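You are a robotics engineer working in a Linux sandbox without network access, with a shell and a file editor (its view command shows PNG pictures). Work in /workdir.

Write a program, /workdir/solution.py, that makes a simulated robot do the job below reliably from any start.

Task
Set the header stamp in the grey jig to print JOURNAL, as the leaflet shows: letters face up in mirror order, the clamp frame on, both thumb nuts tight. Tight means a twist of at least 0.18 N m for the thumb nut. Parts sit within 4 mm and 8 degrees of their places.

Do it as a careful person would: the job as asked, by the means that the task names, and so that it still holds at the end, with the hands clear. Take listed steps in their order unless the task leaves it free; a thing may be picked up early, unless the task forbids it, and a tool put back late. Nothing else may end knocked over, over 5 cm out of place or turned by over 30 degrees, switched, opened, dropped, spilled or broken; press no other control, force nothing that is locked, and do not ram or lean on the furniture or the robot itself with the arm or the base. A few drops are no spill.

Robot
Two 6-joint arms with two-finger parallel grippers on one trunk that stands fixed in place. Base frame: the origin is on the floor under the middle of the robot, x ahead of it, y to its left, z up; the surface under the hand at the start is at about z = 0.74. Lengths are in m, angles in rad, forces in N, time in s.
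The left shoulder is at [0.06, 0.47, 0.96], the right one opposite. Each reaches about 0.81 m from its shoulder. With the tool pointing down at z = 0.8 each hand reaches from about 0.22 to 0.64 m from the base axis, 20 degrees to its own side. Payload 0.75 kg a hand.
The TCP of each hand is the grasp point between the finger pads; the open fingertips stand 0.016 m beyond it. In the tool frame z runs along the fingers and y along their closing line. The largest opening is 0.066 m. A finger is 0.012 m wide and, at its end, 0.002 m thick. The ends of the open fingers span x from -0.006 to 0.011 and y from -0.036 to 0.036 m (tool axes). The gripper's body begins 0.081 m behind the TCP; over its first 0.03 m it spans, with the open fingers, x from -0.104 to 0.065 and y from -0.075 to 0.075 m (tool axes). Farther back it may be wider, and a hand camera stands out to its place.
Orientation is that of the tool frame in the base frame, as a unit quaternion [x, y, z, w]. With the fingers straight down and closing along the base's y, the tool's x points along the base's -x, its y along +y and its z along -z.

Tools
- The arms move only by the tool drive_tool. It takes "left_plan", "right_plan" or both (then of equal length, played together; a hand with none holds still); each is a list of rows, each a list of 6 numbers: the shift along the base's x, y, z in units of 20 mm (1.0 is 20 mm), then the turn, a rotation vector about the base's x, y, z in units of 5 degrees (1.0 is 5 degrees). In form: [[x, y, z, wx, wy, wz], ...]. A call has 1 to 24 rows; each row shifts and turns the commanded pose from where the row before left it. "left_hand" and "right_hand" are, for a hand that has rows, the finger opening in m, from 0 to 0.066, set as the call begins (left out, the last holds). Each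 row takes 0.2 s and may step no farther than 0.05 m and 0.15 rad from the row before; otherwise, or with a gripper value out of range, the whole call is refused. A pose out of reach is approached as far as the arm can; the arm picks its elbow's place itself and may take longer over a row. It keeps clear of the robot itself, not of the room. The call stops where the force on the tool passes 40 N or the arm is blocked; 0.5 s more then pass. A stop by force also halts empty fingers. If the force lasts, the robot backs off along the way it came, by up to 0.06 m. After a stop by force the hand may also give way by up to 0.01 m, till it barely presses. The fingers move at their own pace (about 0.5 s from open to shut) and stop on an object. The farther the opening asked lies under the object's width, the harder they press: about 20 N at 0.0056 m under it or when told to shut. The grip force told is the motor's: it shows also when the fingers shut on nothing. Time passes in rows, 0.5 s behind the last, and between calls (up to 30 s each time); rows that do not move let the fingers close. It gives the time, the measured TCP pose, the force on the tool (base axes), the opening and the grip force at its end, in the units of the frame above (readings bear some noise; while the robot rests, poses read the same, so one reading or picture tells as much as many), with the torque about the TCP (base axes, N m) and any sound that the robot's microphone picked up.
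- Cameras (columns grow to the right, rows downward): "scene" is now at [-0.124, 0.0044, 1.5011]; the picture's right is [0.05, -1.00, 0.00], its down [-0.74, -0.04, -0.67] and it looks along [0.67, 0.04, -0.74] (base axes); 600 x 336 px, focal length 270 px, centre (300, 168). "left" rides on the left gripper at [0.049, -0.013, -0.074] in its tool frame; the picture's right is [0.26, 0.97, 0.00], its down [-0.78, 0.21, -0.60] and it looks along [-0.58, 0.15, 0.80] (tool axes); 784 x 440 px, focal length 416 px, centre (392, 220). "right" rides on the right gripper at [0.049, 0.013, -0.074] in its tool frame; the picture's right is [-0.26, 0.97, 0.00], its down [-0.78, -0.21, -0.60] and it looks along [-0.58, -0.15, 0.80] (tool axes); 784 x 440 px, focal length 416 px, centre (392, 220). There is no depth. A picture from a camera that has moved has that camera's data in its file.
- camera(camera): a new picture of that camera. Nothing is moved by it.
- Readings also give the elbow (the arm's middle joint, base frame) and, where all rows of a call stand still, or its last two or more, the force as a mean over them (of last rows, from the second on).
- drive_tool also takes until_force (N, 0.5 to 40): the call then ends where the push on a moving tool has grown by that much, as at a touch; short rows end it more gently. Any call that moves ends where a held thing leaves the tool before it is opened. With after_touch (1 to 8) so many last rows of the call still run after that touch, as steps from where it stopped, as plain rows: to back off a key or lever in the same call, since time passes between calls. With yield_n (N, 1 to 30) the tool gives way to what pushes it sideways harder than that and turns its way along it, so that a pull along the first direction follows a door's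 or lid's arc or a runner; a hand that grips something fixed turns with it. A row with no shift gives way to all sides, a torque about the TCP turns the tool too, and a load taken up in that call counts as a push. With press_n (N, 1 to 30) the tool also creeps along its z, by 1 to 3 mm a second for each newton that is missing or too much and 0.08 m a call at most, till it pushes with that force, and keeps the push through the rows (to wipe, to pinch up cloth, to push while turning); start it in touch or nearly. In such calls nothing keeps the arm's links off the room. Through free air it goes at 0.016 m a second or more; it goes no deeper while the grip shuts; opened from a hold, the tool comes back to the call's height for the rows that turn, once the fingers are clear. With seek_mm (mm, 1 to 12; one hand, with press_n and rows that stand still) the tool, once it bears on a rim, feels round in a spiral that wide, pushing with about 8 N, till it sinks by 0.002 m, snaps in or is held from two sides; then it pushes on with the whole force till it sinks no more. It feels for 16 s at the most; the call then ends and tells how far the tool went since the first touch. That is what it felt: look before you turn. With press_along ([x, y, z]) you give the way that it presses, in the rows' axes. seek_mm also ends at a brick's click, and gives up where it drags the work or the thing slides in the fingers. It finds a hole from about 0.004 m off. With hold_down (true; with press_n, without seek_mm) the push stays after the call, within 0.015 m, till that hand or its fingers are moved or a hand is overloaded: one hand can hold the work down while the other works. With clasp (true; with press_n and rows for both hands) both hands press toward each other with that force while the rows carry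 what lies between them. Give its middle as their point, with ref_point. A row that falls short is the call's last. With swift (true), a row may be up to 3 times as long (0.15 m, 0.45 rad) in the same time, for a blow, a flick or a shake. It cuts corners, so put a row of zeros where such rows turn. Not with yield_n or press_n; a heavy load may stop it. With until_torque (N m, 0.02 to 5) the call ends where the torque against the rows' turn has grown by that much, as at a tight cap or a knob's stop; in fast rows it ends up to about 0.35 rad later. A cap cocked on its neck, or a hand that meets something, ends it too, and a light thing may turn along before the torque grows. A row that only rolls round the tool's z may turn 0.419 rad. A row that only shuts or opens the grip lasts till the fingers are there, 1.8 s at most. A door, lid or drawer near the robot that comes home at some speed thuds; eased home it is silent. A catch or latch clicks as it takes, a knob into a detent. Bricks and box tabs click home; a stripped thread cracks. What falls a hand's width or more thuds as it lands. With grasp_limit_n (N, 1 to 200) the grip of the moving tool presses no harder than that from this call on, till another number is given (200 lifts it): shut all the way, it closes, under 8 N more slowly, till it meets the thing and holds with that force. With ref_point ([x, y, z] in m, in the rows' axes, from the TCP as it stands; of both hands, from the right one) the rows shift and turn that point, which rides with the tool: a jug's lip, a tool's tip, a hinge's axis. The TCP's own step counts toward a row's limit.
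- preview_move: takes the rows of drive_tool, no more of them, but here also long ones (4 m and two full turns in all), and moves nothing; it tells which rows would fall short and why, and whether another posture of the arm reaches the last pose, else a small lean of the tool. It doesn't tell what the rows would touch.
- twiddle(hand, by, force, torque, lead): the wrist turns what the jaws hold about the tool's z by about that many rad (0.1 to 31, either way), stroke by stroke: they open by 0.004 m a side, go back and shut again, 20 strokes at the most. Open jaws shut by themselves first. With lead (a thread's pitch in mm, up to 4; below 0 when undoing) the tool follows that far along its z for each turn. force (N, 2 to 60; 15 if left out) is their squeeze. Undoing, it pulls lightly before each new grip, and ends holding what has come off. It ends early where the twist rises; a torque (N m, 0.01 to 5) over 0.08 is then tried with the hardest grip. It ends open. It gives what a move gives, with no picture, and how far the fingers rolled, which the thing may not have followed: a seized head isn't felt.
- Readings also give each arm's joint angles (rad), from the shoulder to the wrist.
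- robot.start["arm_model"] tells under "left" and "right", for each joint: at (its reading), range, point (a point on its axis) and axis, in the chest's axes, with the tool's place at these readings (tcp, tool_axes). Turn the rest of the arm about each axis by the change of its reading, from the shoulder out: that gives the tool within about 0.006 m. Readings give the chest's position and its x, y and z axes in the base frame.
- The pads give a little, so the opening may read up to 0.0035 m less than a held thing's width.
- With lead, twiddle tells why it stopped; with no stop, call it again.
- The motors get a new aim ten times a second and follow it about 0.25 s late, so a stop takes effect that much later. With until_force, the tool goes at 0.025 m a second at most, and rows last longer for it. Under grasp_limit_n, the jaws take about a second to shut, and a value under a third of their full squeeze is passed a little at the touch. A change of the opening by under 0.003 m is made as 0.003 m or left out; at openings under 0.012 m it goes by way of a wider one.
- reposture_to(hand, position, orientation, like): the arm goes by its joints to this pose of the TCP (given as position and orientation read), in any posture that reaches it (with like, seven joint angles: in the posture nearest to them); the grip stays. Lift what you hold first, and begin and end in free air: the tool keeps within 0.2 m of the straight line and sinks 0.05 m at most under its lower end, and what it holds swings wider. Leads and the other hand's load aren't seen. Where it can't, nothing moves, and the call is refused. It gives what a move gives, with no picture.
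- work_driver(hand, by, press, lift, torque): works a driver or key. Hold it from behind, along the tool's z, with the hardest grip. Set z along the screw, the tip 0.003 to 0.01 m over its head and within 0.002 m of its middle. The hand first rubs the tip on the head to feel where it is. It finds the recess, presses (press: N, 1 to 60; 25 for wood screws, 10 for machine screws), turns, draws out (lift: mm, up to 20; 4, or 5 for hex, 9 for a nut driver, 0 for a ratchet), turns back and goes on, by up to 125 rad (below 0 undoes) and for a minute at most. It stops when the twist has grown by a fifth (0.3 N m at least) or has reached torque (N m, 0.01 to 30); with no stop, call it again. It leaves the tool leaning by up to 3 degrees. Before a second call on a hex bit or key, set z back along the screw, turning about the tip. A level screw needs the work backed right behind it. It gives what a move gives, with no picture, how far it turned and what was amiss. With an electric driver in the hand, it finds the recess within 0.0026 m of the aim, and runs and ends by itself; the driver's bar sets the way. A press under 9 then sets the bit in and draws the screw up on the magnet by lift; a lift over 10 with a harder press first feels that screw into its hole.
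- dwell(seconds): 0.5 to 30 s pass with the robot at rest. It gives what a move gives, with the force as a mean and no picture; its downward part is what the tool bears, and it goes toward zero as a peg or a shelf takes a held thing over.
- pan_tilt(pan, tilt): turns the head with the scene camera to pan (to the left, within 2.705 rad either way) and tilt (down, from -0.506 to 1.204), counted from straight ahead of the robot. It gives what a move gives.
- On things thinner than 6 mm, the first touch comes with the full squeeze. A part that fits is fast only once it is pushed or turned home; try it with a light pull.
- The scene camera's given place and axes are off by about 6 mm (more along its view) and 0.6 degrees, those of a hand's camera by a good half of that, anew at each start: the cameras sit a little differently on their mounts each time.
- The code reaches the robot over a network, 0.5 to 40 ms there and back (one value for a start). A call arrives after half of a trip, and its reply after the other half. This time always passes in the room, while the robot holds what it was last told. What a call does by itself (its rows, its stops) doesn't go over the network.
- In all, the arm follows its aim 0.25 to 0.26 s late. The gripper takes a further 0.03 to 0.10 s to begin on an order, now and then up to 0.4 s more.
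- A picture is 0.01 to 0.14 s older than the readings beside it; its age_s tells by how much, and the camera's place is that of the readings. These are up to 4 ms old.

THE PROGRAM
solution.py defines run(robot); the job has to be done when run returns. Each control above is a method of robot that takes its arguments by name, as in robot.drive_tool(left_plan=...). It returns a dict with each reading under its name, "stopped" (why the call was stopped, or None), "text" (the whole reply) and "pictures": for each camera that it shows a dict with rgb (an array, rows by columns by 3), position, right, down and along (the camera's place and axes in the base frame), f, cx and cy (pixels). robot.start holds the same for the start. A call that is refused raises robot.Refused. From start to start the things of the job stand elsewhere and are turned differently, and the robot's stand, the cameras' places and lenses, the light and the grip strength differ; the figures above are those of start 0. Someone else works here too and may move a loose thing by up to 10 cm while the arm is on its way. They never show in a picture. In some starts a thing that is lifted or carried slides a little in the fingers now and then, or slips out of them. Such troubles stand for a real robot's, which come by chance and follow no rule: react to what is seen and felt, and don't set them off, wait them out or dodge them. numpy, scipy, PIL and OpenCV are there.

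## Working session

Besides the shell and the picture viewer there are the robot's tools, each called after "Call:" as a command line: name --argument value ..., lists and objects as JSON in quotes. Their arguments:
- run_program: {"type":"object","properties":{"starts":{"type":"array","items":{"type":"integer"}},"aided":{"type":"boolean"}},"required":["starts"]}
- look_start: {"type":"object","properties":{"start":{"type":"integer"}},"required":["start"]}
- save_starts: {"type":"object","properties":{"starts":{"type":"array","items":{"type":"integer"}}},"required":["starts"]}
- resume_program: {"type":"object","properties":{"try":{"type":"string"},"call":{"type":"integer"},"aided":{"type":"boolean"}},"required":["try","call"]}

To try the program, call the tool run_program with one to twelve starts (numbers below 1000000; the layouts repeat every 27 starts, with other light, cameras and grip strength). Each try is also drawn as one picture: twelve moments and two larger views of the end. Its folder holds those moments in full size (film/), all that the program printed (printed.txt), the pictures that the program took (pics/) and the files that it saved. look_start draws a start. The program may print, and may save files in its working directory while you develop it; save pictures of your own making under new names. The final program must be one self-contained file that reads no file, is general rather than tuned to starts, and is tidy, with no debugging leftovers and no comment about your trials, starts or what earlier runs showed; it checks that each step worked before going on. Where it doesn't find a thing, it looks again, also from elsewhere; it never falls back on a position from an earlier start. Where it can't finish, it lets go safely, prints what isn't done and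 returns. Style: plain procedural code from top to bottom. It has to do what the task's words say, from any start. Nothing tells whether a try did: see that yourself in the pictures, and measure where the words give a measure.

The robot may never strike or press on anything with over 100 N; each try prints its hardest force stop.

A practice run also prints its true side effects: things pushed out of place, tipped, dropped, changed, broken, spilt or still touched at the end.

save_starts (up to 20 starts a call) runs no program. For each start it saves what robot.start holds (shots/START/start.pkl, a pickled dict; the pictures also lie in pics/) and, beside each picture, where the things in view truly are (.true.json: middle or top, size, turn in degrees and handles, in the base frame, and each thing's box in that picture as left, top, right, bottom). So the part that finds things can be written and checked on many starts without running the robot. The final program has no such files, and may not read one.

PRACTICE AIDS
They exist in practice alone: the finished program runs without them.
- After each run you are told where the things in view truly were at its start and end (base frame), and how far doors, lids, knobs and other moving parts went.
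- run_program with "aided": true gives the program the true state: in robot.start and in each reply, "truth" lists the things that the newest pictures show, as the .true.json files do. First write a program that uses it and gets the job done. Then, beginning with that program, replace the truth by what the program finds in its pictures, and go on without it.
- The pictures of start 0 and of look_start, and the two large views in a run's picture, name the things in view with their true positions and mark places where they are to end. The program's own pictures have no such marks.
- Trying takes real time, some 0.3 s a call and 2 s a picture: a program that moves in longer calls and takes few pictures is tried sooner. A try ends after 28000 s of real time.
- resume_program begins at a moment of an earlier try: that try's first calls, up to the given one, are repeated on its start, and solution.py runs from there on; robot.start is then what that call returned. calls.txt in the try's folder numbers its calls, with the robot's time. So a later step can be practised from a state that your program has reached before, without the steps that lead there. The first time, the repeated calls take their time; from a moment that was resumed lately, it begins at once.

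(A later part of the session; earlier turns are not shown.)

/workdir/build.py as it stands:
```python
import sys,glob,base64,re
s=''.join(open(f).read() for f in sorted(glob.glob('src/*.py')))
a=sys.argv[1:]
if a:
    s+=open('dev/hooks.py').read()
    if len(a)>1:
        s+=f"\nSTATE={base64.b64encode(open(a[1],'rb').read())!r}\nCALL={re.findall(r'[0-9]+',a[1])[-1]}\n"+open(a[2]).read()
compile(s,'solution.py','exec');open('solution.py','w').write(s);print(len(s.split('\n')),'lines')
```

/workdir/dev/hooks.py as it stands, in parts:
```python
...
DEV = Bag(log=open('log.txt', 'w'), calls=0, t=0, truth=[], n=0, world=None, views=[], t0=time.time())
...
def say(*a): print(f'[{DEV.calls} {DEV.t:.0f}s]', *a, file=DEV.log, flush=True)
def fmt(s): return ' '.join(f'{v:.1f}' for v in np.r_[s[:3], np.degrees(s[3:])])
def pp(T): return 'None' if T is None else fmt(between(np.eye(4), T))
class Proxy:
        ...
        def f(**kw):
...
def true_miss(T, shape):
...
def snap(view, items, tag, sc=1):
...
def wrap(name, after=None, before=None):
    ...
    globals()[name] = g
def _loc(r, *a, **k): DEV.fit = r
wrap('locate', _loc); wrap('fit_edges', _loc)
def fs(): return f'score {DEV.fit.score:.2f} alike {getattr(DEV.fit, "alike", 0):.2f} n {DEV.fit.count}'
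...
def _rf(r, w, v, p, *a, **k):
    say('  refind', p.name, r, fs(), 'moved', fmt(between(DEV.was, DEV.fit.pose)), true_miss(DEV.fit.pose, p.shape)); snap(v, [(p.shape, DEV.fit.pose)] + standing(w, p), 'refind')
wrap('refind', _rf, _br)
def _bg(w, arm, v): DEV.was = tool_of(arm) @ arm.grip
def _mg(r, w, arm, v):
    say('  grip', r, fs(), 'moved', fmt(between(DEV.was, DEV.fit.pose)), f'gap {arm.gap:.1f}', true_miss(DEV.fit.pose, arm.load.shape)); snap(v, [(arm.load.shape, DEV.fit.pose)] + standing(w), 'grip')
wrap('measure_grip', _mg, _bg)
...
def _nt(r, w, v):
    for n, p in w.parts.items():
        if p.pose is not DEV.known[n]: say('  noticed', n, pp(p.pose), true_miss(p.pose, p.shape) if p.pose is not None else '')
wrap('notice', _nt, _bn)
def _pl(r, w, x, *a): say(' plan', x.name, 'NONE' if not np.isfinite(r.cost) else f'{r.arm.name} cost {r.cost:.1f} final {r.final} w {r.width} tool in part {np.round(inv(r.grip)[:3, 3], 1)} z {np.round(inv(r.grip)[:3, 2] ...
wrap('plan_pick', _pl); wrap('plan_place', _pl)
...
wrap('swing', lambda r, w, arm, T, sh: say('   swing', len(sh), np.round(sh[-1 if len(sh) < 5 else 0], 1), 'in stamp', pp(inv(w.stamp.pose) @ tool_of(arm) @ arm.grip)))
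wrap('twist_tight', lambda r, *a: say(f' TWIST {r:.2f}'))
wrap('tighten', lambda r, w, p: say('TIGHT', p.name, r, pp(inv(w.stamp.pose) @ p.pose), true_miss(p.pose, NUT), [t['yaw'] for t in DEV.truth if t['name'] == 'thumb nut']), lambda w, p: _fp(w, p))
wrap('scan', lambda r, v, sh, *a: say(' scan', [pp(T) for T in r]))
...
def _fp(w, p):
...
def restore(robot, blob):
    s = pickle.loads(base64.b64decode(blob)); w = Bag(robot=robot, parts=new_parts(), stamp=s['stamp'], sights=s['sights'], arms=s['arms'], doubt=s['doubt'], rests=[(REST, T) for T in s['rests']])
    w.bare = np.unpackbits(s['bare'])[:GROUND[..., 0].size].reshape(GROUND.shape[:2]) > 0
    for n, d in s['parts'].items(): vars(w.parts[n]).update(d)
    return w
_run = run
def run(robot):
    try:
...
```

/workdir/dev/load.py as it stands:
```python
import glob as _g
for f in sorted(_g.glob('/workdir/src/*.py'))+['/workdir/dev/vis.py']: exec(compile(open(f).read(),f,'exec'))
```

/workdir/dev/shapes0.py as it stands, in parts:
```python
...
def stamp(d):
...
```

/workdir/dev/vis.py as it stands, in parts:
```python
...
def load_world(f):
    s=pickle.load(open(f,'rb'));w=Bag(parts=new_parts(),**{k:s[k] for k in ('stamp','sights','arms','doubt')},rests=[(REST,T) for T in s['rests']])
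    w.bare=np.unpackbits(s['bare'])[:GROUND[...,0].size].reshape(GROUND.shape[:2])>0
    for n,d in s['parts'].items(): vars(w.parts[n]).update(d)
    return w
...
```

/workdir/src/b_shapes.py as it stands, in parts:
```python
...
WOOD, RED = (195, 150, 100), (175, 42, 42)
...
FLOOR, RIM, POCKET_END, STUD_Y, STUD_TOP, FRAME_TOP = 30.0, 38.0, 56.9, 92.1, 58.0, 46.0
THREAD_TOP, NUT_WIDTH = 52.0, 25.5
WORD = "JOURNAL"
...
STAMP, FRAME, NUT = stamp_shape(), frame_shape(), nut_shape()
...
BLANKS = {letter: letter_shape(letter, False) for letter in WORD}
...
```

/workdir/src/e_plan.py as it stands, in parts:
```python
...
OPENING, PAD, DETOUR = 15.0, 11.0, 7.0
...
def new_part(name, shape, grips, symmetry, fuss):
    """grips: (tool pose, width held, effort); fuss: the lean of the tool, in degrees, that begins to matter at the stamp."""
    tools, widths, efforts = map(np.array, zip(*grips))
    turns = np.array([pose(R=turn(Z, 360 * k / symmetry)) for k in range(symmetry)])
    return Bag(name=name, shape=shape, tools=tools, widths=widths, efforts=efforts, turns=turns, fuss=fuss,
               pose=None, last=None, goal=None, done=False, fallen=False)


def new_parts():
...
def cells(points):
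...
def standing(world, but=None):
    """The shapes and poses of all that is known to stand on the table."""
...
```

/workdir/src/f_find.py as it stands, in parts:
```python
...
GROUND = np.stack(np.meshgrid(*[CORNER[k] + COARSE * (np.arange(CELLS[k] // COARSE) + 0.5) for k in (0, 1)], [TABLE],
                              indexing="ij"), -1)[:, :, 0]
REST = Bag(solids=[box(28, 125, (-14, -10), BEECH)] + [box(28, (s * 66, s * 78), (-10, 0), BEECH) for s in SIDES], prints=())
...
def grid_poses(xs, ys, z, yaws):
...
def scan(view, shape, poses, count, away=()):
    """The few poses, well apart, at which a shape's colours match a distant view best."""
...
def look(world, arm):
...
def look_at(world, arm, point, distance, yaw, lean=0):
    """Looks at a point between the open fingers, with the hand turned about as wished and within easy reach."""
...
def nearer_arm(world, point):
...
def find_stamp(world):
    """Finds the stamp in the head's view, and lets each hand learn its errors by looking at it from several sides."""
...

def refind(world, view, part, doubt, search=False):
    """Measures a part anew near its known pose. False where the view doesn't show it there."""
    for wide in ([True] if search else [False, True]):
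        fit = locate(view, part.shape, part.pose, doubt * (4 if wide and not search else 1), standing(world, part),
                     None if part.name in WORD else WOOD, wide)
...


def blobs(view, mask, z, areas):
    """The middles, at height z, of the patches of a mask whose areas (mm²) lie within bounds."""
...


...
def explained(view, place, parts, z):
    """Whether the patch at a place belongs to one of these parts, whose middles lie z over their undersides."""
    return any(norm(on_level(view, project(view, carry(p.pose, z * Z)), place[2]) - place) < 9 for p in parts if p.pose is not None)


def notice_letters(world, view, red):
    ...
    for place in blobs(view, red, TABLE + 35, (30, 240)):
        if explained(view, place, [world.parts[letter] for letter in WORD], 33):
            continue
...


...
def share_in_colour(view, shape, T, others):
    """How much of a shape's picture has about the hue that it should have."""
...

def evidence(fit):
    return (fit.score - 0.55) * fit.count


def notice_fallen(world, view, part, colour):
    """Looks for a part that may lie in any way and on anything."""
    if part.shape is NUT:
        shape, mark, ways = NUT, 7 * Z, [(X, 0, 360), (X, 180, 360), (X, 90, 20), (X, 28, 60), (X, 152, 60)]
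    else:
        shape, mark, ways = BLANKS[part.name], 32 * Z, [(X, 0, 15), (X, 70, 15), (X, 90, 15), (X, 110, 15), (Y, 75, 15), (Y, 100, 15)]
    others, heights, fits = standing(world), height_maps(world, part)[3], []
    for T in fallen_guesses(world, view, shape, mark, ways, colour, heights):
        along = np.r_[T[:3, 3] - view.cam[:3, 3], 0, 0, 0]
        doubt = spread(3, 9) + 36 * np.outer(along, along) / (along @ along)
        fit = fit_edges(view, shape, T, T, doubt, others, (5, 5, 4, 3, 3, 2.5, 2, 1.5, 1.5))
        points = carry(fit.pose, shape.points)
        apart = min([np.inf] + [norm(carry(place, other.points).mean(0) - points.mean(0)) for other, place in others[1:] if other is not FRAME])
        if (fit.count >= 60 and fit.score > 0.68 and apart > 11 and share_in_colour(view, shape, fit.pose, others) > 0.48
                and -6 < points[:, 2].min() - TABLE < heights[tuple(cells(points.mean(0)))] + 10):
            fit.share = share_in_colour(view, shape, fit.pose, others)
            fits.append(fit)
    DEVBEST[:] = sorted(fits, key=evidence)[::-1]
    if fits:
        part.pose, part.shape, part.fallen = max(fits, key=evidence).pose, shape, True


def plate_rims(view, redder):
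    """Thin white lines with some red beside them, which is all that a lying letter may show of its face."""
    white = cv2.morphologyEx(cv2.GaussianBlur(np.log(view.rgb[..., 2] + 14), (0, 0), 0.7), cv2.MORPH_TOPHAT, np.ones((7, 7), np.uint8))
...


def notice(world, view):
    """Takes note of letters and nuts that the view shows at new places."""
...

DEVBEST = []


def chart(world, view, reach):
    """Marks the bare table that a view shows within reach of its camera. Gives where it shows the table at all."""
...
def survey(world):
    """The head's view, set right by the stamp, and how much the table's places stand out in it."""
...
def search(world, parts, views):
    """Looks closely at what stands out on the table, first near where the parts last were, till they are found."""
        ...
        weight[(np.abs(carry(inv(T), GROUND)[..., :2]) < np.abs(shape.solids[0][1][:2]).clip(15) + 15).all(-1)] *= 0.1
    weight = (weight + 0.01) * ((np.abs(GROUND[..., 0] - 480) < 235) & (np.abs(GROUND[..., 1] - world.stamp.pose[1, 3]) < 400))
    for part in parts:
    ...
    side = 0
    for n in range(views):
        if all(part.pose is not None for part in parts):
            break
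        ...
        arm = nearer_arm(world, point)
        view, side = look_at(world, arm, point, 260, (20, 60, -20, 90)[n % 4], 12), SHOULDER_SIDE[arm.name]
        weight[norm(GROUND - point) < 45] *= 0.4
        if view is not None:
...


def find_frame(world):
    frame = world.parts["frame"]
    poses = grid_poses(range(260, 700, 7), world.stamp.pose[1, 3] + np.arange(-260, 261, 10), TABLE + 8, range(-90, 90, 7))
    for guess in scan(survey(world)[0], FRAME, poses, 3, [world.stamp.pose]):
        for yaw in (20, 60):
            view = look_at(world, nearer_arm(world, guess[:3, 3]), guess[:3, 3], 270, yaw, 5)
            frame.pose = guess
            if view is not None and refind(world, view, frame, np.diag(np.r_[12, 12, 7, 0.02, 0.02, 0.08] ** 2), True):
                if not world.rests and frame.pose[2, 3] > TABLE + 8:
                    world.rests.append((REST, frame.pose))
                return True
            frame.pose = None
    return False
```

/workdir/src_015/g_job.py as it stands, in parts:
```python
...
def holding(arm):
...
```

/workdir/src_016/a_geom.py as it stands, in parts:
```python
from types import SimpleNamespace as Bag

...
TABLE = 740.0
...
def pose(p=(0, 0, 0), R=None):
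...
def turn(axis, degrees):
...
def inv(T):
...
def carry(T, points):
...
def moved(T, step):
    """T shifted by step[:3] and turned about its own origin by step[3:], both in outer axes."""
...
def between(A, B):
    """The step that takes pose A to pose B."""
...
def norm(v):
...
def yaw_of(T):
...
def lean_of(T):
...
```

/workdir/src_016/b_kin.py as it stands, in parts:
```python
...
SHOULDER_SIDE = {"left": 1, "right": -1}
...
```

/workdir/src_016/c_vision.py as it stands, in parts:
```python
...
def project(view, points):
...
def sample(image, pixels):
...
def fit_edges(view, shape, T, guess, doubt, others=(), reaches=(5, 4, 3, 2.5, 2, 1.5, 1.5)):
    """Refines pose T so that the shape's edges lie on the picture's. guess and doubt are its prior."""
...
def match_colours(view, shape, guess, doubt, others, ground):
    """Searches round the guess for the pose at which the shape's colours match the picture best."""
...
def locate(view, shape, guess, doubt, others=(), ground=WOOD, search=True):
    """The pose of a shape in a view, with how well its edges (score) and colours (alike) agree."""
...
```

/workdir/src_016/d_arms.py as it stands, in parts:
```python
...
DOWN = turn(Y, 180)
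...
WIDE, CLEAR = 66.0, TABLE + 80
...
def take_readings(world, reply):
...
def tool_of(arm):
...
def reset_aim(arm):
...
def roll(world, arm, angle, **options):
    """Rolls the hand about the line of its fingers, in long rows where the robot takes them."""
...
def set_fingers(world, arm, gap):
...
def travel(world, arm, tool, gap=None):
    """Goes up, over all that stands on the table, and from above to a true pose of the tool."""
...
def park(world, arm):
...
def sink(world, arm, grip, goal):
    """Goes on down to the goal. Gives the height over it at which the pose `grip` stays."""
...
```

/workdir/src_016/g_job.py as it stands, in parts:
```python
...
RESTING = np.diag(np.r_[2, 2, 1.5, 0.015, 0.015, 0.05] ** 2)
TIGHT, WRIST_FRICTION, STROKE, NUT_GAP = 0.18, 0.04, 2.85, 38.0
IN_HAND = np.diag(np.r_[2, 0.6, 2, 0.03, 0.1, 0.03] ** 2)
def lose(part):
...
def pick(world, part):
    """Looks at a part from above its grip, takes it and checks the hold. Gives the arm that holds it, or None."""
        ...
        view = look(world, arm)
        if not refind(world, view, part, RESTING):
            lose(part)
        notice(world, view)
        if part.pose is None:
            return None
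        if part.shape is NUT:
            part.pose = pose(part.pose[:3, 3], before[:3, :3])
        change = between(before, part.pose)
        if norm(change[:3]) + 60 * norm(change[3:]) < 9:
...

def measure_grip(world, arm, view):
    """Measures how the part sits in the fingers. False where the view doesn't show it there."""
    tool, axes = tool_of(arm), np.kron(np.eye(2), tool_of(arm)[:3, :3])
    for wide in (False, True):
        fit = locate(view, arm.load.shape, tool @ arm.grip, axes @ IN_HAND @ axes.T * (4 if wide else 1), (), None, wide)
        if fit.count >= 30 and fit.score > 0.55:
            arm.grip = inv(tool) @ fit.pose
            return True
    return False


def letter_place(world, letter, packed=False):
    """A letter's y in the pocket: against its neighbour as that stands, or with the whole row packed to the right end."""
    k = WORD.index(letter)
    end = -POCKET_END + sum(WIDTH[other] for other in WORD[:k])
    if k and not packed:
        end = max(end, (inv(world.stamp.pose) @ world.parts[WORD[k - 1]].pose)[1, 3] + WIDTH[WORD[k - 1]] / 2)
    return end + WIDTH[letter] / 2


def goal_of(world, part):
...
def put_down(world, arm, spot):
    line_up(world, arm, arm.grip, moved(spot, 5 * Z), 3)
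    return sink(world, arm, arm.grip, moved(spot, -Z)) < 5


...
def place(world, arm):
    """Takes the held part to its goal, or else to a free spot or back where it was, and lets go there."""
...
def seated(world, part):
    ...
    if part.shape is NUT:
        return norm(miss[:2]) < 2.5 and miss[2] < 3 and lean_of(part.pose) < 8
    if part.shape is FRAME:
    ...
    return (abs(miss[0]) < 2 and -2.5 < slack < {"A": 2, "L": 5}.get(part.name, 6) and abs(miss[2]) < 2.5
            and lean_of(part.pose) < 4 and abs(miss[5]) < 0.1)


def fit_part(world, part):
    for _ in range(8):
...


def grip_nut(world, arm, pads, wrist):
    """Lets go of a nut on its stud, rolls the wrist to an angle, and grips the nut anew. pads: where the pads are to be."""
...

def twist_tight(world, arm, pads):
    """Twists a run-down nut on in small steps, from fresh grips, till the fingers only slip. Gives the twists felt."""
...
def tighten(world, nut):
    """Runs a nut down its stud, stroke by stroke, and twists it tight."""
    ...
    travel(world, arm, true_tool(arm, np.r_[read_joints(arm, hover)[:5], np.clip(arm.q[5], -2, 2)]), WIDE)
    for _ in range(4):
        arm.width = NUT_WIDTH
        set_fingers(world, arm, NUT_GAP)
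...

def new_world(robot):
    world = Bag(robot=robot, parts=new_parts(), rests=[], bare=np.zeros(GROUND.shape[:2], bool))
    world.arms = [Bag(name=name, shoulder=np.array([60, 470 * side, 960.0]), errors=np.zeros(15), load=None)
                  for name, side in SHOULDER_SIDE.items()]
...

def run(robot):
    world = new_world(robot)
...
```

```bash
cd /workdir && python3 - <<'E'
def edit(p, pairs):
    s=open(p).read()
    for a,b in pairs:
        if isinstance(a,tuple): a=s[s.index(a[0]):s.index(a[1]) if a[1] else None]
        assert a in s,a
        s=s.replace(a,b)
    open(p,'w').write(s)
edit('src/f_find.py',[
(('def refind(','def blobs('),'''def evidence(fit):
    return (fit.score - 0.55) * fit.count


def refind(world, view, part, doubt, search=False):
    """Measures a part anew near its known pose. False where the view doesn't show it there."""
    guesses = [part.pose] + [part.pose @ pose(13 * Z, DOWN)] * (part.shape is NUT)
    for wide in ([True] if search else [False, True]):
        fit = max((locate(view, part.shape, T, doubt * (4 if wide and not search else 1), standing(world, part),
                          None if part.name in WORD else WOOD, wide) for T in guesses), key=evidence)
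        if fit.count >= 30 and (fit.score > 0.62 if part.fallen else fit.score > 0.5 and fit.alike > 0.5):
            part.pose = fit.pose
            part.fallen = part.fallen or lean_of(fit.pose) > 60
            return True
    return False


'''),
('''def evidence(fit):
    return (fit.score - 0.55) * fit.count


def notice_fallen''','def notice_fallen'),
("for p in parts if p.pose is not None)","for p in parts if p.pose is not None)"),
("        if explained(view, place, [world.parts[letter] for letter in WORD], 33):","        if explained(view, place, [world.parts[letter] for letter in WORD if not world.parts[letter].fallen], 33):"),
(('        points = carry(fit.pose, shape.points)','def plate_rims'),'''        points = carry(fit.pose, shape.points)
        middle, foot = points.mean(0), points[:, 2].min() - TABLE
        taken = any(norm(carry(place, other.points).mean(0) - middle) < 11 for other, place in others[1:] if other is not FRAME)
        if (fit.count >= 60 and fit.score > 0.68 + 0.05 * sum(norm(place - middle) < 20 for place in world.mirages) and not taken
                and -6 < foot < heights[tuple(cells(middle))] + 10
                and share_in_colour(view, shape, fit.pose, others) > (0.7 if shape is not NUT and lean_of(fit.pose) > 45 else 0.48)):
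            fits.append(fit)
    if fits:
        part.pose, part.shape, part.fallen = max(fits, key=evidence).pose, shape, True
        part.unread = part.name in ("N", "O")


'''),
('DEVBEST = []\n\n\n',''),
("(np.abs(GROUND[..., 0] - 480) < 235)","(np.abs(GROUND[..., 0] - 470) < 240)"),
("    for n in range(views):\n        if all(part","    for _ in range(views):\n        if all(part"),
("        view, side = look_at(world, arm, point, 260, (20, 60, -20, 90)[n % 4], 12), SHOULDER_SIDE[arm.name]\n",
 "        view, side = look_at(world, arm, point, 260, next(world.yaws), 12), SHOULDER_SIDE[arm.name]\n"),
(('def find_frame(',None),'''def find_frame(world):
    """Finds the frame where the head's view suggests it; one that was lost may also lie askew on the stamp."""
    frame, flat = world.parts["frame"], np.diag(np.r_[12, 12, 7, 0.02, 0.02, 0.08] ** 2)
    poses = grid_poses(range(260, 700, 7), world.stamp.pose[1, 3] + np.arange(-260, 261, 10), TABLE + 8, range(-90, 90, 7))
    guesses = [(T, flat) for T in scan(survey(world)[0], FRAME, poses, 3, [world.stamp.pose])]
    if frame.last is not None:
        askew = np.diag(np.r_[14, 16, 10, 0.1, 0.25, 0.2] ** 2)
        guesses = guesses[:1] + [(T, askew) for T in [world.stamp.pose @ pose(54 * Z), moved(guesses[0][0], 12 * Z)]] + guesses[1:]
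    for guess, doubt in guesses:
        for yaw in (20, 60):
            view = look_at(world, nearer_arm(world, guess[:3, 3]), guess[:3, 3], 270, yaw, 5)
            frame.pose = guess
            if view is not None and refind(world, view, frame, doubt, True):
                if not world.rests and frame.pose[2, 3] > TABLE + 8:
                    world.rests.append((REST, frame.pose))
                return True
            frame.pose = None
    return False


def read_label(world, part):
    """N and O look the same either way round. The label on the block's side tells which way they stand."""
    arm, seen = nearer_arm(world, part.pose[:3, 3]), (yaw_of(part.pose) + 90) % 180 - 90
    view = look_at(world, arm, carry(part.pose, 20 * Z), 150, -SHOULDER_SIDE[arm.name] * seen, -12)
    if view is not None and refind(world, view, part, RESTING):
        side = np.sign(carry(inv(part.pose), view.cam[:3, 3])[0])
        points = [(10 * side, y, z) for y in np.arange(-4.5, 4.6, 0.5) for z in np.arange(13, 25, 0.5)]
        light = sample(view.rgb, project(view, carry(part.pose, points)))[:, 0]
        labelled = np.percentile(light, 8) < 0.55 * np.percentile(light, 80)
        part.pose, part.unread = part.pose @ pose(R=turn(Z, 180 * (labelled == (side > 0)))), False
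'''),
])
edit('src/e_plan.py',[("done=False, fallen=False)","done=False, fallen=False, unread=False)")])
edit('src/a_geom.py',[("from types import","from itertools import cycle\nfrom types import")])
edit('src/g_job.py',[
('''        if not refind(world, view, part, RESTING):
            lose(part)
        notice(world, view)
        if part.pose is None:
            return None
        if part.shape is NUT:
            part.pose = pose(part.pose[:3, 3], before[:3, :3])
''','''        if not refind(world, view, part, RESTING * (5 if part.fallen else 1)):
            lose(part)
        notice(world, view)
        if part.pose is None and part.fallen:
            world.mirages.append(carry(before, part.shape.points).mean(0))
        if part.pose is None or seated(world, part) or part.unread and not part.fallen:
            return None
        if part.shape is NUT:
            part.pose = part.pose @ pose(R=turn(Z, -yaw_of(inv(before) @ part.pose)))
'''),
(('def measure_grip(','def letter_place'),'''def measure_grip(world, arm, view):
    """Measures how the part sits in the fingers, also where it has slid. False where the view doesn't show it there."""
    tool, shape = tool_of(arm), arm.load.shape
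    guess, axes = tool @ arm.grip, np.kron(np.eye(2), tool[:3, :3])
    doubt = axes @ IN_HAND @ axes.T
    fit = fit_edges(view, shape, guess, guess, doubt)
    if fit.score < 0.58:
        starts = [match_colours(view, shape, guess, 4 * doubt, (), None)]
        starts += [moved(guess, tool[:3, :3] @ (x, 0, z)) for x in np.arange(-6, 6.1, 1.5) for z in (-3, 0, 3)]
        slid = max((fit_edges(view, shape, T, guess, 4 * doubt) for T in starts), key=lambda fit: fit.score)
        fit = slid if slid.score > max(0.55, fit.score + 0.06) else fit
    if fit.count < 30 or fit.score < 0.45:
        return False
    arm.grip = inv(tool) @ fit.pose
    return True


'''),
("    return sink(world, arm, arm.grip, moved(spot, -Z)) < 5","    return sink(world, arm, arm.grip, moved(spot, -2.5 * Z)) < 8"),
('''            if not refind(world, view, part, RESTING):
                lose(part)
            elif''','''            if part.fallen or not refind(world, view, part, RESTING):
                lose(part)
                notice(world, view)
            elif'''),
('''        return norm(miss[:2]) < 2.5 and miss[2] < 3 and lean_of(part.pose) < 8''','''        return norm(miss[:2]) < 5 and -10 < miss[2] < 3 and lean_of(part.pose) < 8'''),
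('''            and lean_of(part.pose) < 4 and abs(miss[5]) < 0.1)''','''            and lean_of(part.pose) < 4 and abs(miss[5]) < 0.1 and not part.fallen)'''),
(('def fit_part(','def grip_nut'),'''def find(world, part):
    return any(find_frame(world) if part.shape is FRAME else search(world, [part], 12) for _ in range(2))


def fit_part(world, part):
    """Brings a part to its seat, from wherever it lies or comes to lie."""
    for _ in range(14):
        if part.pose is None and not find(world, part):
            return False
        if part.unread and not part.fallen:
            read_label(world, part)
            part.unread = False
        if seated(world, part):
            return True
        part.goal = goal_of(world, part)
        arm = pick(world, part)
        if arm is not None:
            place(world, arm)
    return part.pose is not None and seated(world, part)


def row_stands(world):
    """Looks the row over. A letter that no view shows standing in the pocket is to be set anew, with all after it."""
    def stands(part):
        x, _, z = (inv(world.stamp.pose) @ part.pose)[:3, 3]
        return abs(x) < 2.5 and abs(z - FLOOR) < 3 and lean_of(part.pose) < 6

    doubted, middle = [world.parts[letter] for letter in WORD], carry(world.stamp.pose, 60 * Z)
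    for yaw in (0, 50, 100):
        view = look_at(world, nearer_arm(world, middle), middle, 170, yaw) if doubted else None
        if view is not None:
            doubted = [part for part in doubted if not (refind(world, view, part, RESTING) and stands(part))]
    for part in doubted:
        lose(part)
        for letter in WORD[WORD.index(part.name):]:
            world.parts[letter].done = False
    return not doubted


'''),
(('    for _ in range(4):\n        arm.width = NUT_WIDTH','def new_world'),'''    arm.width, misses = NUT_WIDTH, 0
    set_fingers(world, arm, NUT_GAP)
    for _ in range(12):
        misses = 0 if grip_nut(world, arm, pads, -STROKE) else misses + 1
        if misses == 3 or not misses and not roll(world, arm, 2 * STROKE, until_torque=0.08):
            break
    twist = twist_tight(world, arm, pads) if misses < 3 else 0.0
    if holding(arm):
        set_fingers(world, arm, NUT_GAP)
    travel(world, arm, moved(tool_of(arm), 30 * Z))
    set_fingers(world, arm, WIDE)
    nut.pose, nut.fallen = pose(middle - 11 * Z), False
    if not refind(world, look(world, arm), nut, RESTING + np.diag(np.r_[0, 0, 4, 0, 0, 0])):
        lose(nut)
        return False
    return twist >= TIGHT and nut.pose[2, 3] < TABLE + FRAME_TOP + 2.5


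'''),
("    world = Bag(robot=robot, parts=new_parts(), rests=[], bare=np.zeros(GROUND.shape[:2], bool))\n",
 "    world = Bag(robot=robot, parts=new_parts(), rests=[], mirages=[], bare=np.zeros(GROUND.shape[:2], bool),\n                yaws=cycle((20, 60, -20, 90, 40)))\n"),
(('def run(robot):',None),'''def assemble(world):
    """Fits the parts in their order: the letters, the frame, and each nut, which is then tightened."""
    for _ in range(20):
        part = next((part for part in world.parts.values() if not part.done), None)
        if part is None:
            return
        if part.shape is not FRAME or row_stands(world):
            if not fit_part(world, part):
                return
            part.done = part.shape is not NUT or tighten(world, part)


def stand_clear(world):
    for arm in world.arms:
        if arm.load is not None:
            travel(world, arm, moved(arm.load.last, 25 * Z) @ inv(arm.grip))
            put_down(world, arm, arm.load.last)
            arm.load = None
        if arm.gap < NUT_GAP:
            set_fingers(world, arm, arm.gap + OPENING)
        park(world, arm)


def run(robot):
    world = new_world(robot)
    try:
        if any(find_stamp(world) for _ in range(2)):
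            find_frame(world)
            search(world, [part for part in world.parts.values() if part.shape is not FRAME], 9)
            assemble(world)
    except robot.Refused as refusal:
        print("The robot refused a move:", refusal)
    stand_clear(world)
    left = [part.name for part in world.parts.values() if not part.done]
    print("Not done: " + ", ".join(left) if left else "JOURNAL is set, the frame is on and both nuts are tight.")
'''),
])
edit('dev/hooks.py',[
("rests=[(REST, T) for T in s['rests']])","rests=[(REST, T) for T in s['rests']], mirages=[], yaws=cycle((20, 60, -20, 90, 40)))"),
("    for n, d in s['parts'].items(): vars(w.parts[n]).update(d)\n","    for n, d in s['parts'].items():\n        vars(w.parts[n]).update(d)\n        if n in WORD and w.parts[n].fallen: w.parts[n].shape = BLANKS[n]\n"),
("say('  noticed', n, pp(p.pose), true_miss(p.pose, p.shape) if p.pose is not None else '')","say('  noticed', n, 'FALLEN' * p.fallen, pp(p.pose), f'lean {lean_of(p.pose):.0f}', true_miss(p.pose, p.shape)); p.last is not None and snap(v, [(p.shape, p.pose)], 'notice')"),
("""    say('  refind', p.name, r, fs(), 'moved', fmt(between(DEV.was, DEV.fit.pose)), true_miss(DEV.fit.pose, p.shape)); snap(v, [(p.shape, DEV.fit.pose)] + standing(w, p), 'refind')""",
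"""    if r: DEV.fit = next(f for f in DEV.fits if f.pose is p.pose)
    say('  refind', p.name, r, fs(), 'moved', fmt(between(DEV.was, DEV.fit.pose)), true_miss(DEV.fit.pose, p.shape)); snap(v, [(p.shape, DEV.fit.pose)] + standing(w, p), 'refind')"""),
("def _loc(r, *a, **k): DEV.fit = r","DEV.fits = []\ndef _loc(r, *a, **k): DEV.fit = r; DEV.fits = DEV.fits[-60:] + [r]"),
("def _bg(w, arm, v): DEV.was = tool_of(arm) @ arm.grip\ndef _mg(r, w, arm, v):\n","def _bg(w, arm, v): DEV.was = tool_of(arm) @ arm.grip; DEV.fits = []\ndef _mg(r, w, arm, v):\n    DEV.fit = min(DEV.fits, key=lambda f: norm(between(f.pose, tool_of(arm) @ arm.grip))) if r else max(DEV.fits, key=lambda f: f.score)\n"),
("wrap('twist_tight'","wrap('row_stands', lambda r, w: say('ROW', r)); wrap('read_label', lambda r, w, p: say(' LABEL', p.name, p.unread, pp(p.pose)))\nwrap('twist_tight'"),
("to {pp(r.place)}')","to {pp(r.place)} lean {lean_of(r.place):.0f}')"),
("pp(inv(w.stamp.pose) @ p.pose), true_miss(p.pose, NUT), [t","p.pose is not None and (pp(inv(w.stamp.pose) @ p.pose), true_miss(p.pose, NUT)), [t"),
])
edit('dev/vis.py',[("rests=[(REST,T) for T in s['rests']])","rests=[(REST,T) for T in s['rests']],mirages=[])")])
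E
cat > dev/x5.py <<'E'

def experiment(w):
    take_readings(w, w.robot.start)
    for a in w.arms: reset_aim(a)
    for n, p in w.parts.items(): say(n, p.done, pp(p.pose), pp(p.last))
    for n in 'JOU': w.parts[n].done = True
    for n in ('L', 'R', 'N'):
        p = w.parts[n]
        for _ in range(5):
            if p.pose is None and not find(w, p): break
            if not p.fallen: break
            p.goal = goal_of(w, p); arm = pick(w, p)
            if arm is not None: place(w, arm)
        say('STOOD', n, pp(p.pose), p.fallen)
        if p.unread and p.pose is not None: read_label(w, p)
        _fp(w, p)
E
python3 - <<'E'
import pickle
s=pickle.load(open('/workdir/runs/016_start9/state_end.pkl','rb'))
for n,d in s['parts'].items(): print(n,d['done'],None if d['pose'] is None else d['pose'][:3,3].round(),None if d['last'] is None else d['last'][:3,3].round())
E
grep DROPPED runs/016_start9/log.txt | cut -c1-260; tail -3 runs/016_start9/calls.txt | cut -c1-200; wc -l runs/016_start9/calls.txt
```

```text
J True [507. -84. 770.] [364.  -5. 739.]
O True [507. -68. 770.] [ 458. -251.  744.]
U True [507. -50. 770.] [ 525. -247.  742.]
R False None [ 461. -300.  743.]
N False None [551. 191. 744.]
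A False None [478. 228. 744.]
L False None [542. 240. 744.]
frame False [604. -27. 752.] None
first nut False None [640. 205. 741.]
second nut False None [ 687. -156.  740.]
[149 293s] DROPPED R [513.34 -25.36 800.  ] [{'name': 'letter block', 'centre': [0.382, -0.024, 0.752], 'size': [0.016, 0.028, 0.033], 'yaw': -90.0, 'tilt': 100, 'foot_top_z': [0.736, 0.769]}]
[151 297s] DROPPED R [513.34 -25.36 800.  ] [{'name': 'letter block', 'centre': [0.382, -0.024, 0.752], 'size': [0.016, 0.028, 0.033], 'yaw': -90.0, 'tilt': 100, 'foot_top_z': [0.736, 0.769]}]
[154 304s] DROPPED R [513.34 -25.36 800.  ] [{'name': 'letter block', 'centre': [0.382, -0.024, 0.752], 'size': [0.016, 0.028, 0.033], 'yaw': -90.0, 'tilt': 100, 'foot_top_z': [0.736, 0.769]}]
[165 329s] DROPPED N [551.26 190.5  802.77] [{'name': 'letter block', 'centre': [0.562, 0.172, 0.757], 'size': [0.017, 0.028, 0.033], 'yaw': -78.0, 'tilt': 73, 'foot_top_z': [0.744, 0.77]}]
[167 333s] DROPPED N [551.26 190.5  802.77] [{'name': 'letter block', 'centre': [0.562, 0.172, 0.757], 'size': [0.017, 0.028, 0.033], 'yaw': -78.0, 'tilt': 73, 'foot_top_z': [0.744, 0.77]}]
[170 340s] DROPPED N [551.26 190.5  802.77] [{'name': 'letter block', 'centre': [0.562, 0.172, 0.757], 'size': [0.017, 0.028, 0.033], 'yaw': -78.0, 'tilt': 73, 'foot_top_z': [0.744, 0.77]}]
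[179 358s] DROPPED A [350.  60. 800.] [{'name': 'letter block', 'centre': [0.326, 0.089, 0.752], 'size': [0.018, 0.028, 0.033], 'yaw': -150.0, 'tilt': 100, 'foot_top_z': [0.736, 0.769]}]
[181 362s] DROPPED A [350.  60. 800.] [{'name': 'letter block', 'centre': [0.326, 0.089, 0.752], 'size': [0.018, 0.028, 0.033], 'yaw': -150.0, 'tilt': 100, 'foot_top_z': [0.736, 0.769]}]
[184 369s] DROPPED A [350.  60. 800.] [{'name': 'letter block', 'centre': [0.326, 0.089, 0.752], 'size': [0.018, 0.028, 0.033], 'yaw': -150.0, 'tilt': 100, 'foot_top_z': [0.736, 0.769]}]
[193 387s] DROPPED L [497.21   7.45 815.  ] [{'name': 'letter block', 'centre': [0.514, 0.035, 0.785], 'size': [0.014, 0.028, 0.033], 'yaw': -3.0, 'tilt': 90, 'foot_top_z': [0.778, 0.792]}]
[195 391s] DROPPED L [497.21   7.45 815.  ] [{'name': 'letter block', 'centre': [0.514, 0.035, 0.785], 'size': [0.014, 0.028, 0.033], 'yaw': -3.0, 'tilt': 90, 'foot_top_z': [0.778, 0.792]}]
[198 398s] DROPPED L [497.21   7.45 815.  ] [{'name': 'letter block', 'centre': [0.514, 0.035, 0.785], 'size': [0.014, 0.028, 0.033], 'yaw': -3.0, 'tilt': 90, 'foot_top_z': [0.778, 0.792]}]
[207 415s] DROPPED first nut [400. 120. 810.] [{'name': 'thumb nut', 'centre': [0.451, 0.124, 0.746], 'size': [0.026, 0.026, 0.013], 'yaw': -120.0, 'tilt': 180, 'foot_top_z': [0.74, 0.753]}]
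[209 419s] DROPPED first nut [400. 120. 810.] [{'name': 'thumb nut', 'centre': [0.451, 0.124, 0.746], 'size': [0.026, 0.026, 0.013], 'yaw': -120.0, 'tilt': 180, 'foot_top_z': [0.74, 0.753]}]
[212 426s] DROPPED first nut [400. 120. 810.] [{'name': 'thumb nut', 'centre': [0.451, 0.124, 0.746], 'size': [0.026, 0.026, 0.013], 'yaw': -120.0, 'tilt': 180, 'foot_top_z': [0.74, 0.753]}]
[223 447s] DROPPED second nut [ 502.39 -117.74  815.  ] [{'name': 'thumb nut', 'centre': [0.503, -0.102, 0.781], 'size': [0.026, 0.026, 0.013], 'yaw': 83.0, 'tilt': 157, 'foot_top_z': [0.769, 0.792]}]
[225 451s] DROPPED second nut [ 502.39 -117.74  815.  ] [{'name': 'thumb nut', 'centre': [0.503, -0.102, 0.781], 'size': [0.026, 0.026, 0.013], 'yaw': 83.0, 'tilt': 157, 'foot_top_z': [0.769, 0.792]}]
[228 459s] DROPPED second nut [ 502.39 -117.74  815.  ] [{'name': 'thumb nut', 'centre': [0.503, -0.102, 0.781], 'size': [0.026, 0.026, 0.013], 'yaw': 83.0, 'tilt': 157, 'foot_top_z': [0.769, 0.792]}]
229 462.5 s drive_tool
230 463.6 s pan_tilt
231 463.6 s camera
231 runs/016_start9/calls.txt
```

```bash
cd /workdir && cat > dev/x5.py <<'E'

def experiment(w):
    take_readings(w, w.robot.start)
    for a in w.arms: reset_aim(a)
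    w.parts['first nut'].last = pose((400, 120, 740)); w.parts['second nut'].last = pose((500, -100, 740))
    w.parts['L'].last = pose((500, 10, 740)); w.parts['R'].last = pose((480, -20, 740)); w.parts['A'].last = pose((350, 60, 740))
    for n in ('first nut', 'L', 'R', 'N', 'A', 'second nut'):
        p = w.parts[n]
        for _ in range(5):
            if p.pose is None and not search(w, [p], 6): break
            if not p.fallen: break
            p.goal = goal_of(w, p); arm = pick(w, p)
            if arm is not None: place(w, arm)
        say('STOOD', n, pp(p.pose), p.fallen)
        if p.unread and p.pose is not None: read_label(w, p)
        _fp(w, p)
E
cp runs/016_start9/state_end.pkl runs/016_start9/state_231.pkl; python3 build.py dev runs/016_start9/state_231.pkl dev/x5.py; python3 -m pyflakes solution.py 2>&1 | head
```

```text
1720 lines
python3.13: No module named pyflakes
```

Call:
resume_program --try "016_start9" --call 231 --aided true

```text
start 9: the program ran to its end; ended at 469 s after 4 calls; force stops 0; side effects: none; picture: runs/018_start9/film.png
truly, at the start (base frame, m): letter block middle [0.493, 0.182, 0.76], turned -80.0 degrees; letter block middle [0.466, -0.248, 0.76], turned -87.0 degrees; letter block middle [0.532, -0.244, 0.76], turned -87.0 degrees; letter block middle [0.469, -0.298, 0.76], turned -87.0 degrees; letter block middle [0.558, 0.194, 0.76], turned -80.0 degrees; letter block middle [0.484, 0.231, 0.76], turned -80.0 degrees; letter block middle [0.549, 0.243, 0.76], turned -80.0 degrees; clamp frame middle [0.61, -0.023, 0.758], turned -83.0 degrees; thumb nut middle [0.647, 0.208, 0.746], turned -46.0 degrees; thumb nut middle [0.697, -0.153, 0.746], turned -58.0 degrees; teal type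 tray middle [0.521, 0.212, 0.745], turned -80.0 degrees; header stamp block middle [0.515, -0.03, 0.772], turned -90.0 degrees; blue type tray middle [0.501, -0.271, 0.745], turned -87.0 degrees
truly, at the end (base frame, m): letter block middle [0.515, -0.059, 0.786], turned -91.0 degrees; letter block middle [0.515, -0.041, 0.786], turned -91.0 degrees; letter block middle [0.466, -0.023, 0.756], turned -91.0 degrees; letter block middle [0.562, 0.172, 0.757], turned -79.0 degrees; letter block middle [0.345, 0.105, 0.749], turned 88.0 degrees; letter block middle [0.559, 0.06, 0.763], turned -121.0 degrees; clamp frame middle [0.61, -0.023, 0.758], turned -83.0 degrees; thumb nut middle [0.45, 0.118, 0.746], turned -152.0 degrees; teal type tray middle [0.521, 0.212, 0.745], turned -80.0 degrees; header stamp block middle [0.515, -0.03, 0.772], turned -90.0 degrees; fountain pen cap middle [0.478, -0.52, 0.777], turned -90.0 degrees; frame rest middle [0.61, -0.023, 0.747], turned -83.0 degrees; fountain pen cap middle [0.478, -0.565, 0.777], turned -90.0 degrees; nib section middle [0.535, -0.52, 0.784], turned 90.0 degrees; blue type tray middle [0.501, -0.271, 0.745], turned -87.0 degrees; nib section middle [0.535, -0.565, 0.784], turned 90.0 degrees
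~~~^^^^^^^^^^^
  File "solution.py", line 1246, in search
    notice(world, view)
    ~~~~~~^^^^^^^^^^^^^
  File "solution.py", line 1633, in g
    if after: after(r, *a, **k)
              ~~~~~^^^^^^^^^^^^
  File "solution.py", line 1659, in _nt
    if p.pose is not DEV.known[n]: say('  noticed', n, 'FALLEN' * p.fallen, pp(p.pose), f'lean {lean_of(p.pose):.0f}', true_miss(p.pose, p.shape)); p.last is not None and snap(v, [(p.shape, p.pose)], 'notice')
                                                       ~~~~~~~~~^~~~~~~~~~
TypeError: can't multiply sequence by non-int of type 'numpy.bool'
```

```bash
cd /workdir && sed -i "s/'FALLEN' \* p.fallen/'FALLEN' * bool(p.fallen)/" dev/hooks.py && python3 build.py dev runs/016_start9/state_231.pkl dev/x5.py
```

```text
1720 lines
```

Call:
resume_program --try "016_start9" --call 231 --aided true

```text
start 9: the program ran to its end; ended at 762 s after 71 calls; force stops 0; side effects: none; picture: runs/019_start9/film.png
truly, at the start (base frame, m): letter block middle [0.493, 0.182, 0.76], turned -80.0 degrees; letter block middle [0.466, -0.248, 0.76], turned -87.0 degrees; letter block middle [0.532, -0.244, 0.76], turned -87.0 degrees; letter block middle [0.469, -0.298, 0.76], turned -87.0 degrees; letter block middle [0.558, 0.194, 0.76], turned -80.0 degrees; letter block middle [0.484, 0.231, 0.76], turned -80.0 degrees; letter block middle [0.549, 0.243, 0.76], turned -80.0 degrees; clamp frame middle [0.61, -0.023, 0.758], turned -83.0 degrees; thumb nut middle [0.647, 0.208, 0.746], turned -46.0 degrees; thumb nut middle [0.697, -0.153, 0.746], turned -58.0 degrees; teal type tray middle [0.521, 0.212, 0.745], turned -80.0 degrees; header stamp block middle [0.515, -0.03, 0.772], turned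 -90.0 degrees; blue type tray middle [0.501, -0.271, 0.745], turned -87.0 degrees
truly, at the end (base frame, m): letter block middle [0.515, -0.059, 0.786], turned -91.0 degrees; letter block middle [0.342, 0.108, 0.749], turned 87.0 degrees; clamp frame middle [0.61, -0.023, 0.758], turned -83.0 degrees; thumb nut middle [0.372, -0.002, 0.746], turned -177.0 degrees; header stamp block middle [0.515, -0.03, 0.772], turned -90.0 degrees; frame rest middle [0.61, -0.023, 0.747], turned -83.0 degrees; teal type tray middle [0.521, 0.212, 0.745], turned -80.0 degrees; fountain pen cap middle [0.478, -0.52, 0.777], turned -90.0 degrees; blue type tray middle [0.501, -0.271, 0.745], turned -87.0 degrees; fountain pen cap middle [0.478, -0.565, 0.777], turned -90.0 degrees; nib section middle [0.535, -0.52, 0.784], turned 90.0 degrees; nib section middle [0.535, -0.565, 0.784], turned 90.0 degrees; nib holder middle [0.505, -0.565, 0.767], turned -90.0 degrees; nib section middle [0.535, -0.61, 0.784], turned 90.0 degrees
 pick(w, p)
             ~~~~~~~^^^^^^
  File "solution.py", line 1358, in goal_of
    return world.stamp.pose @ pose((0, letter_place(world, part.name), FLOOR))
                                       ~~~~~~~~~~~~^^^^^^^^^^^^^^^^^^
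  File "solution.py", line 1352, in letter_place
    end = max(end, (inv(world.stamp.pose) @ world.parts[WORD[k - 1]].pose)[1, 3] + WIDTH[WORD[k - 1]] / 2)
                    ~~~~~~~~~~~~~~~~~~~~~~^~~~~~~~~~~~~~~~~~~~~~~~~~~~~~~
ValueError: matmul: Input operand 1 does not have enough dimensions (has 0, gufunc core with signature (n?,k),(k,m?)->(n?,m?) requires 1)
```

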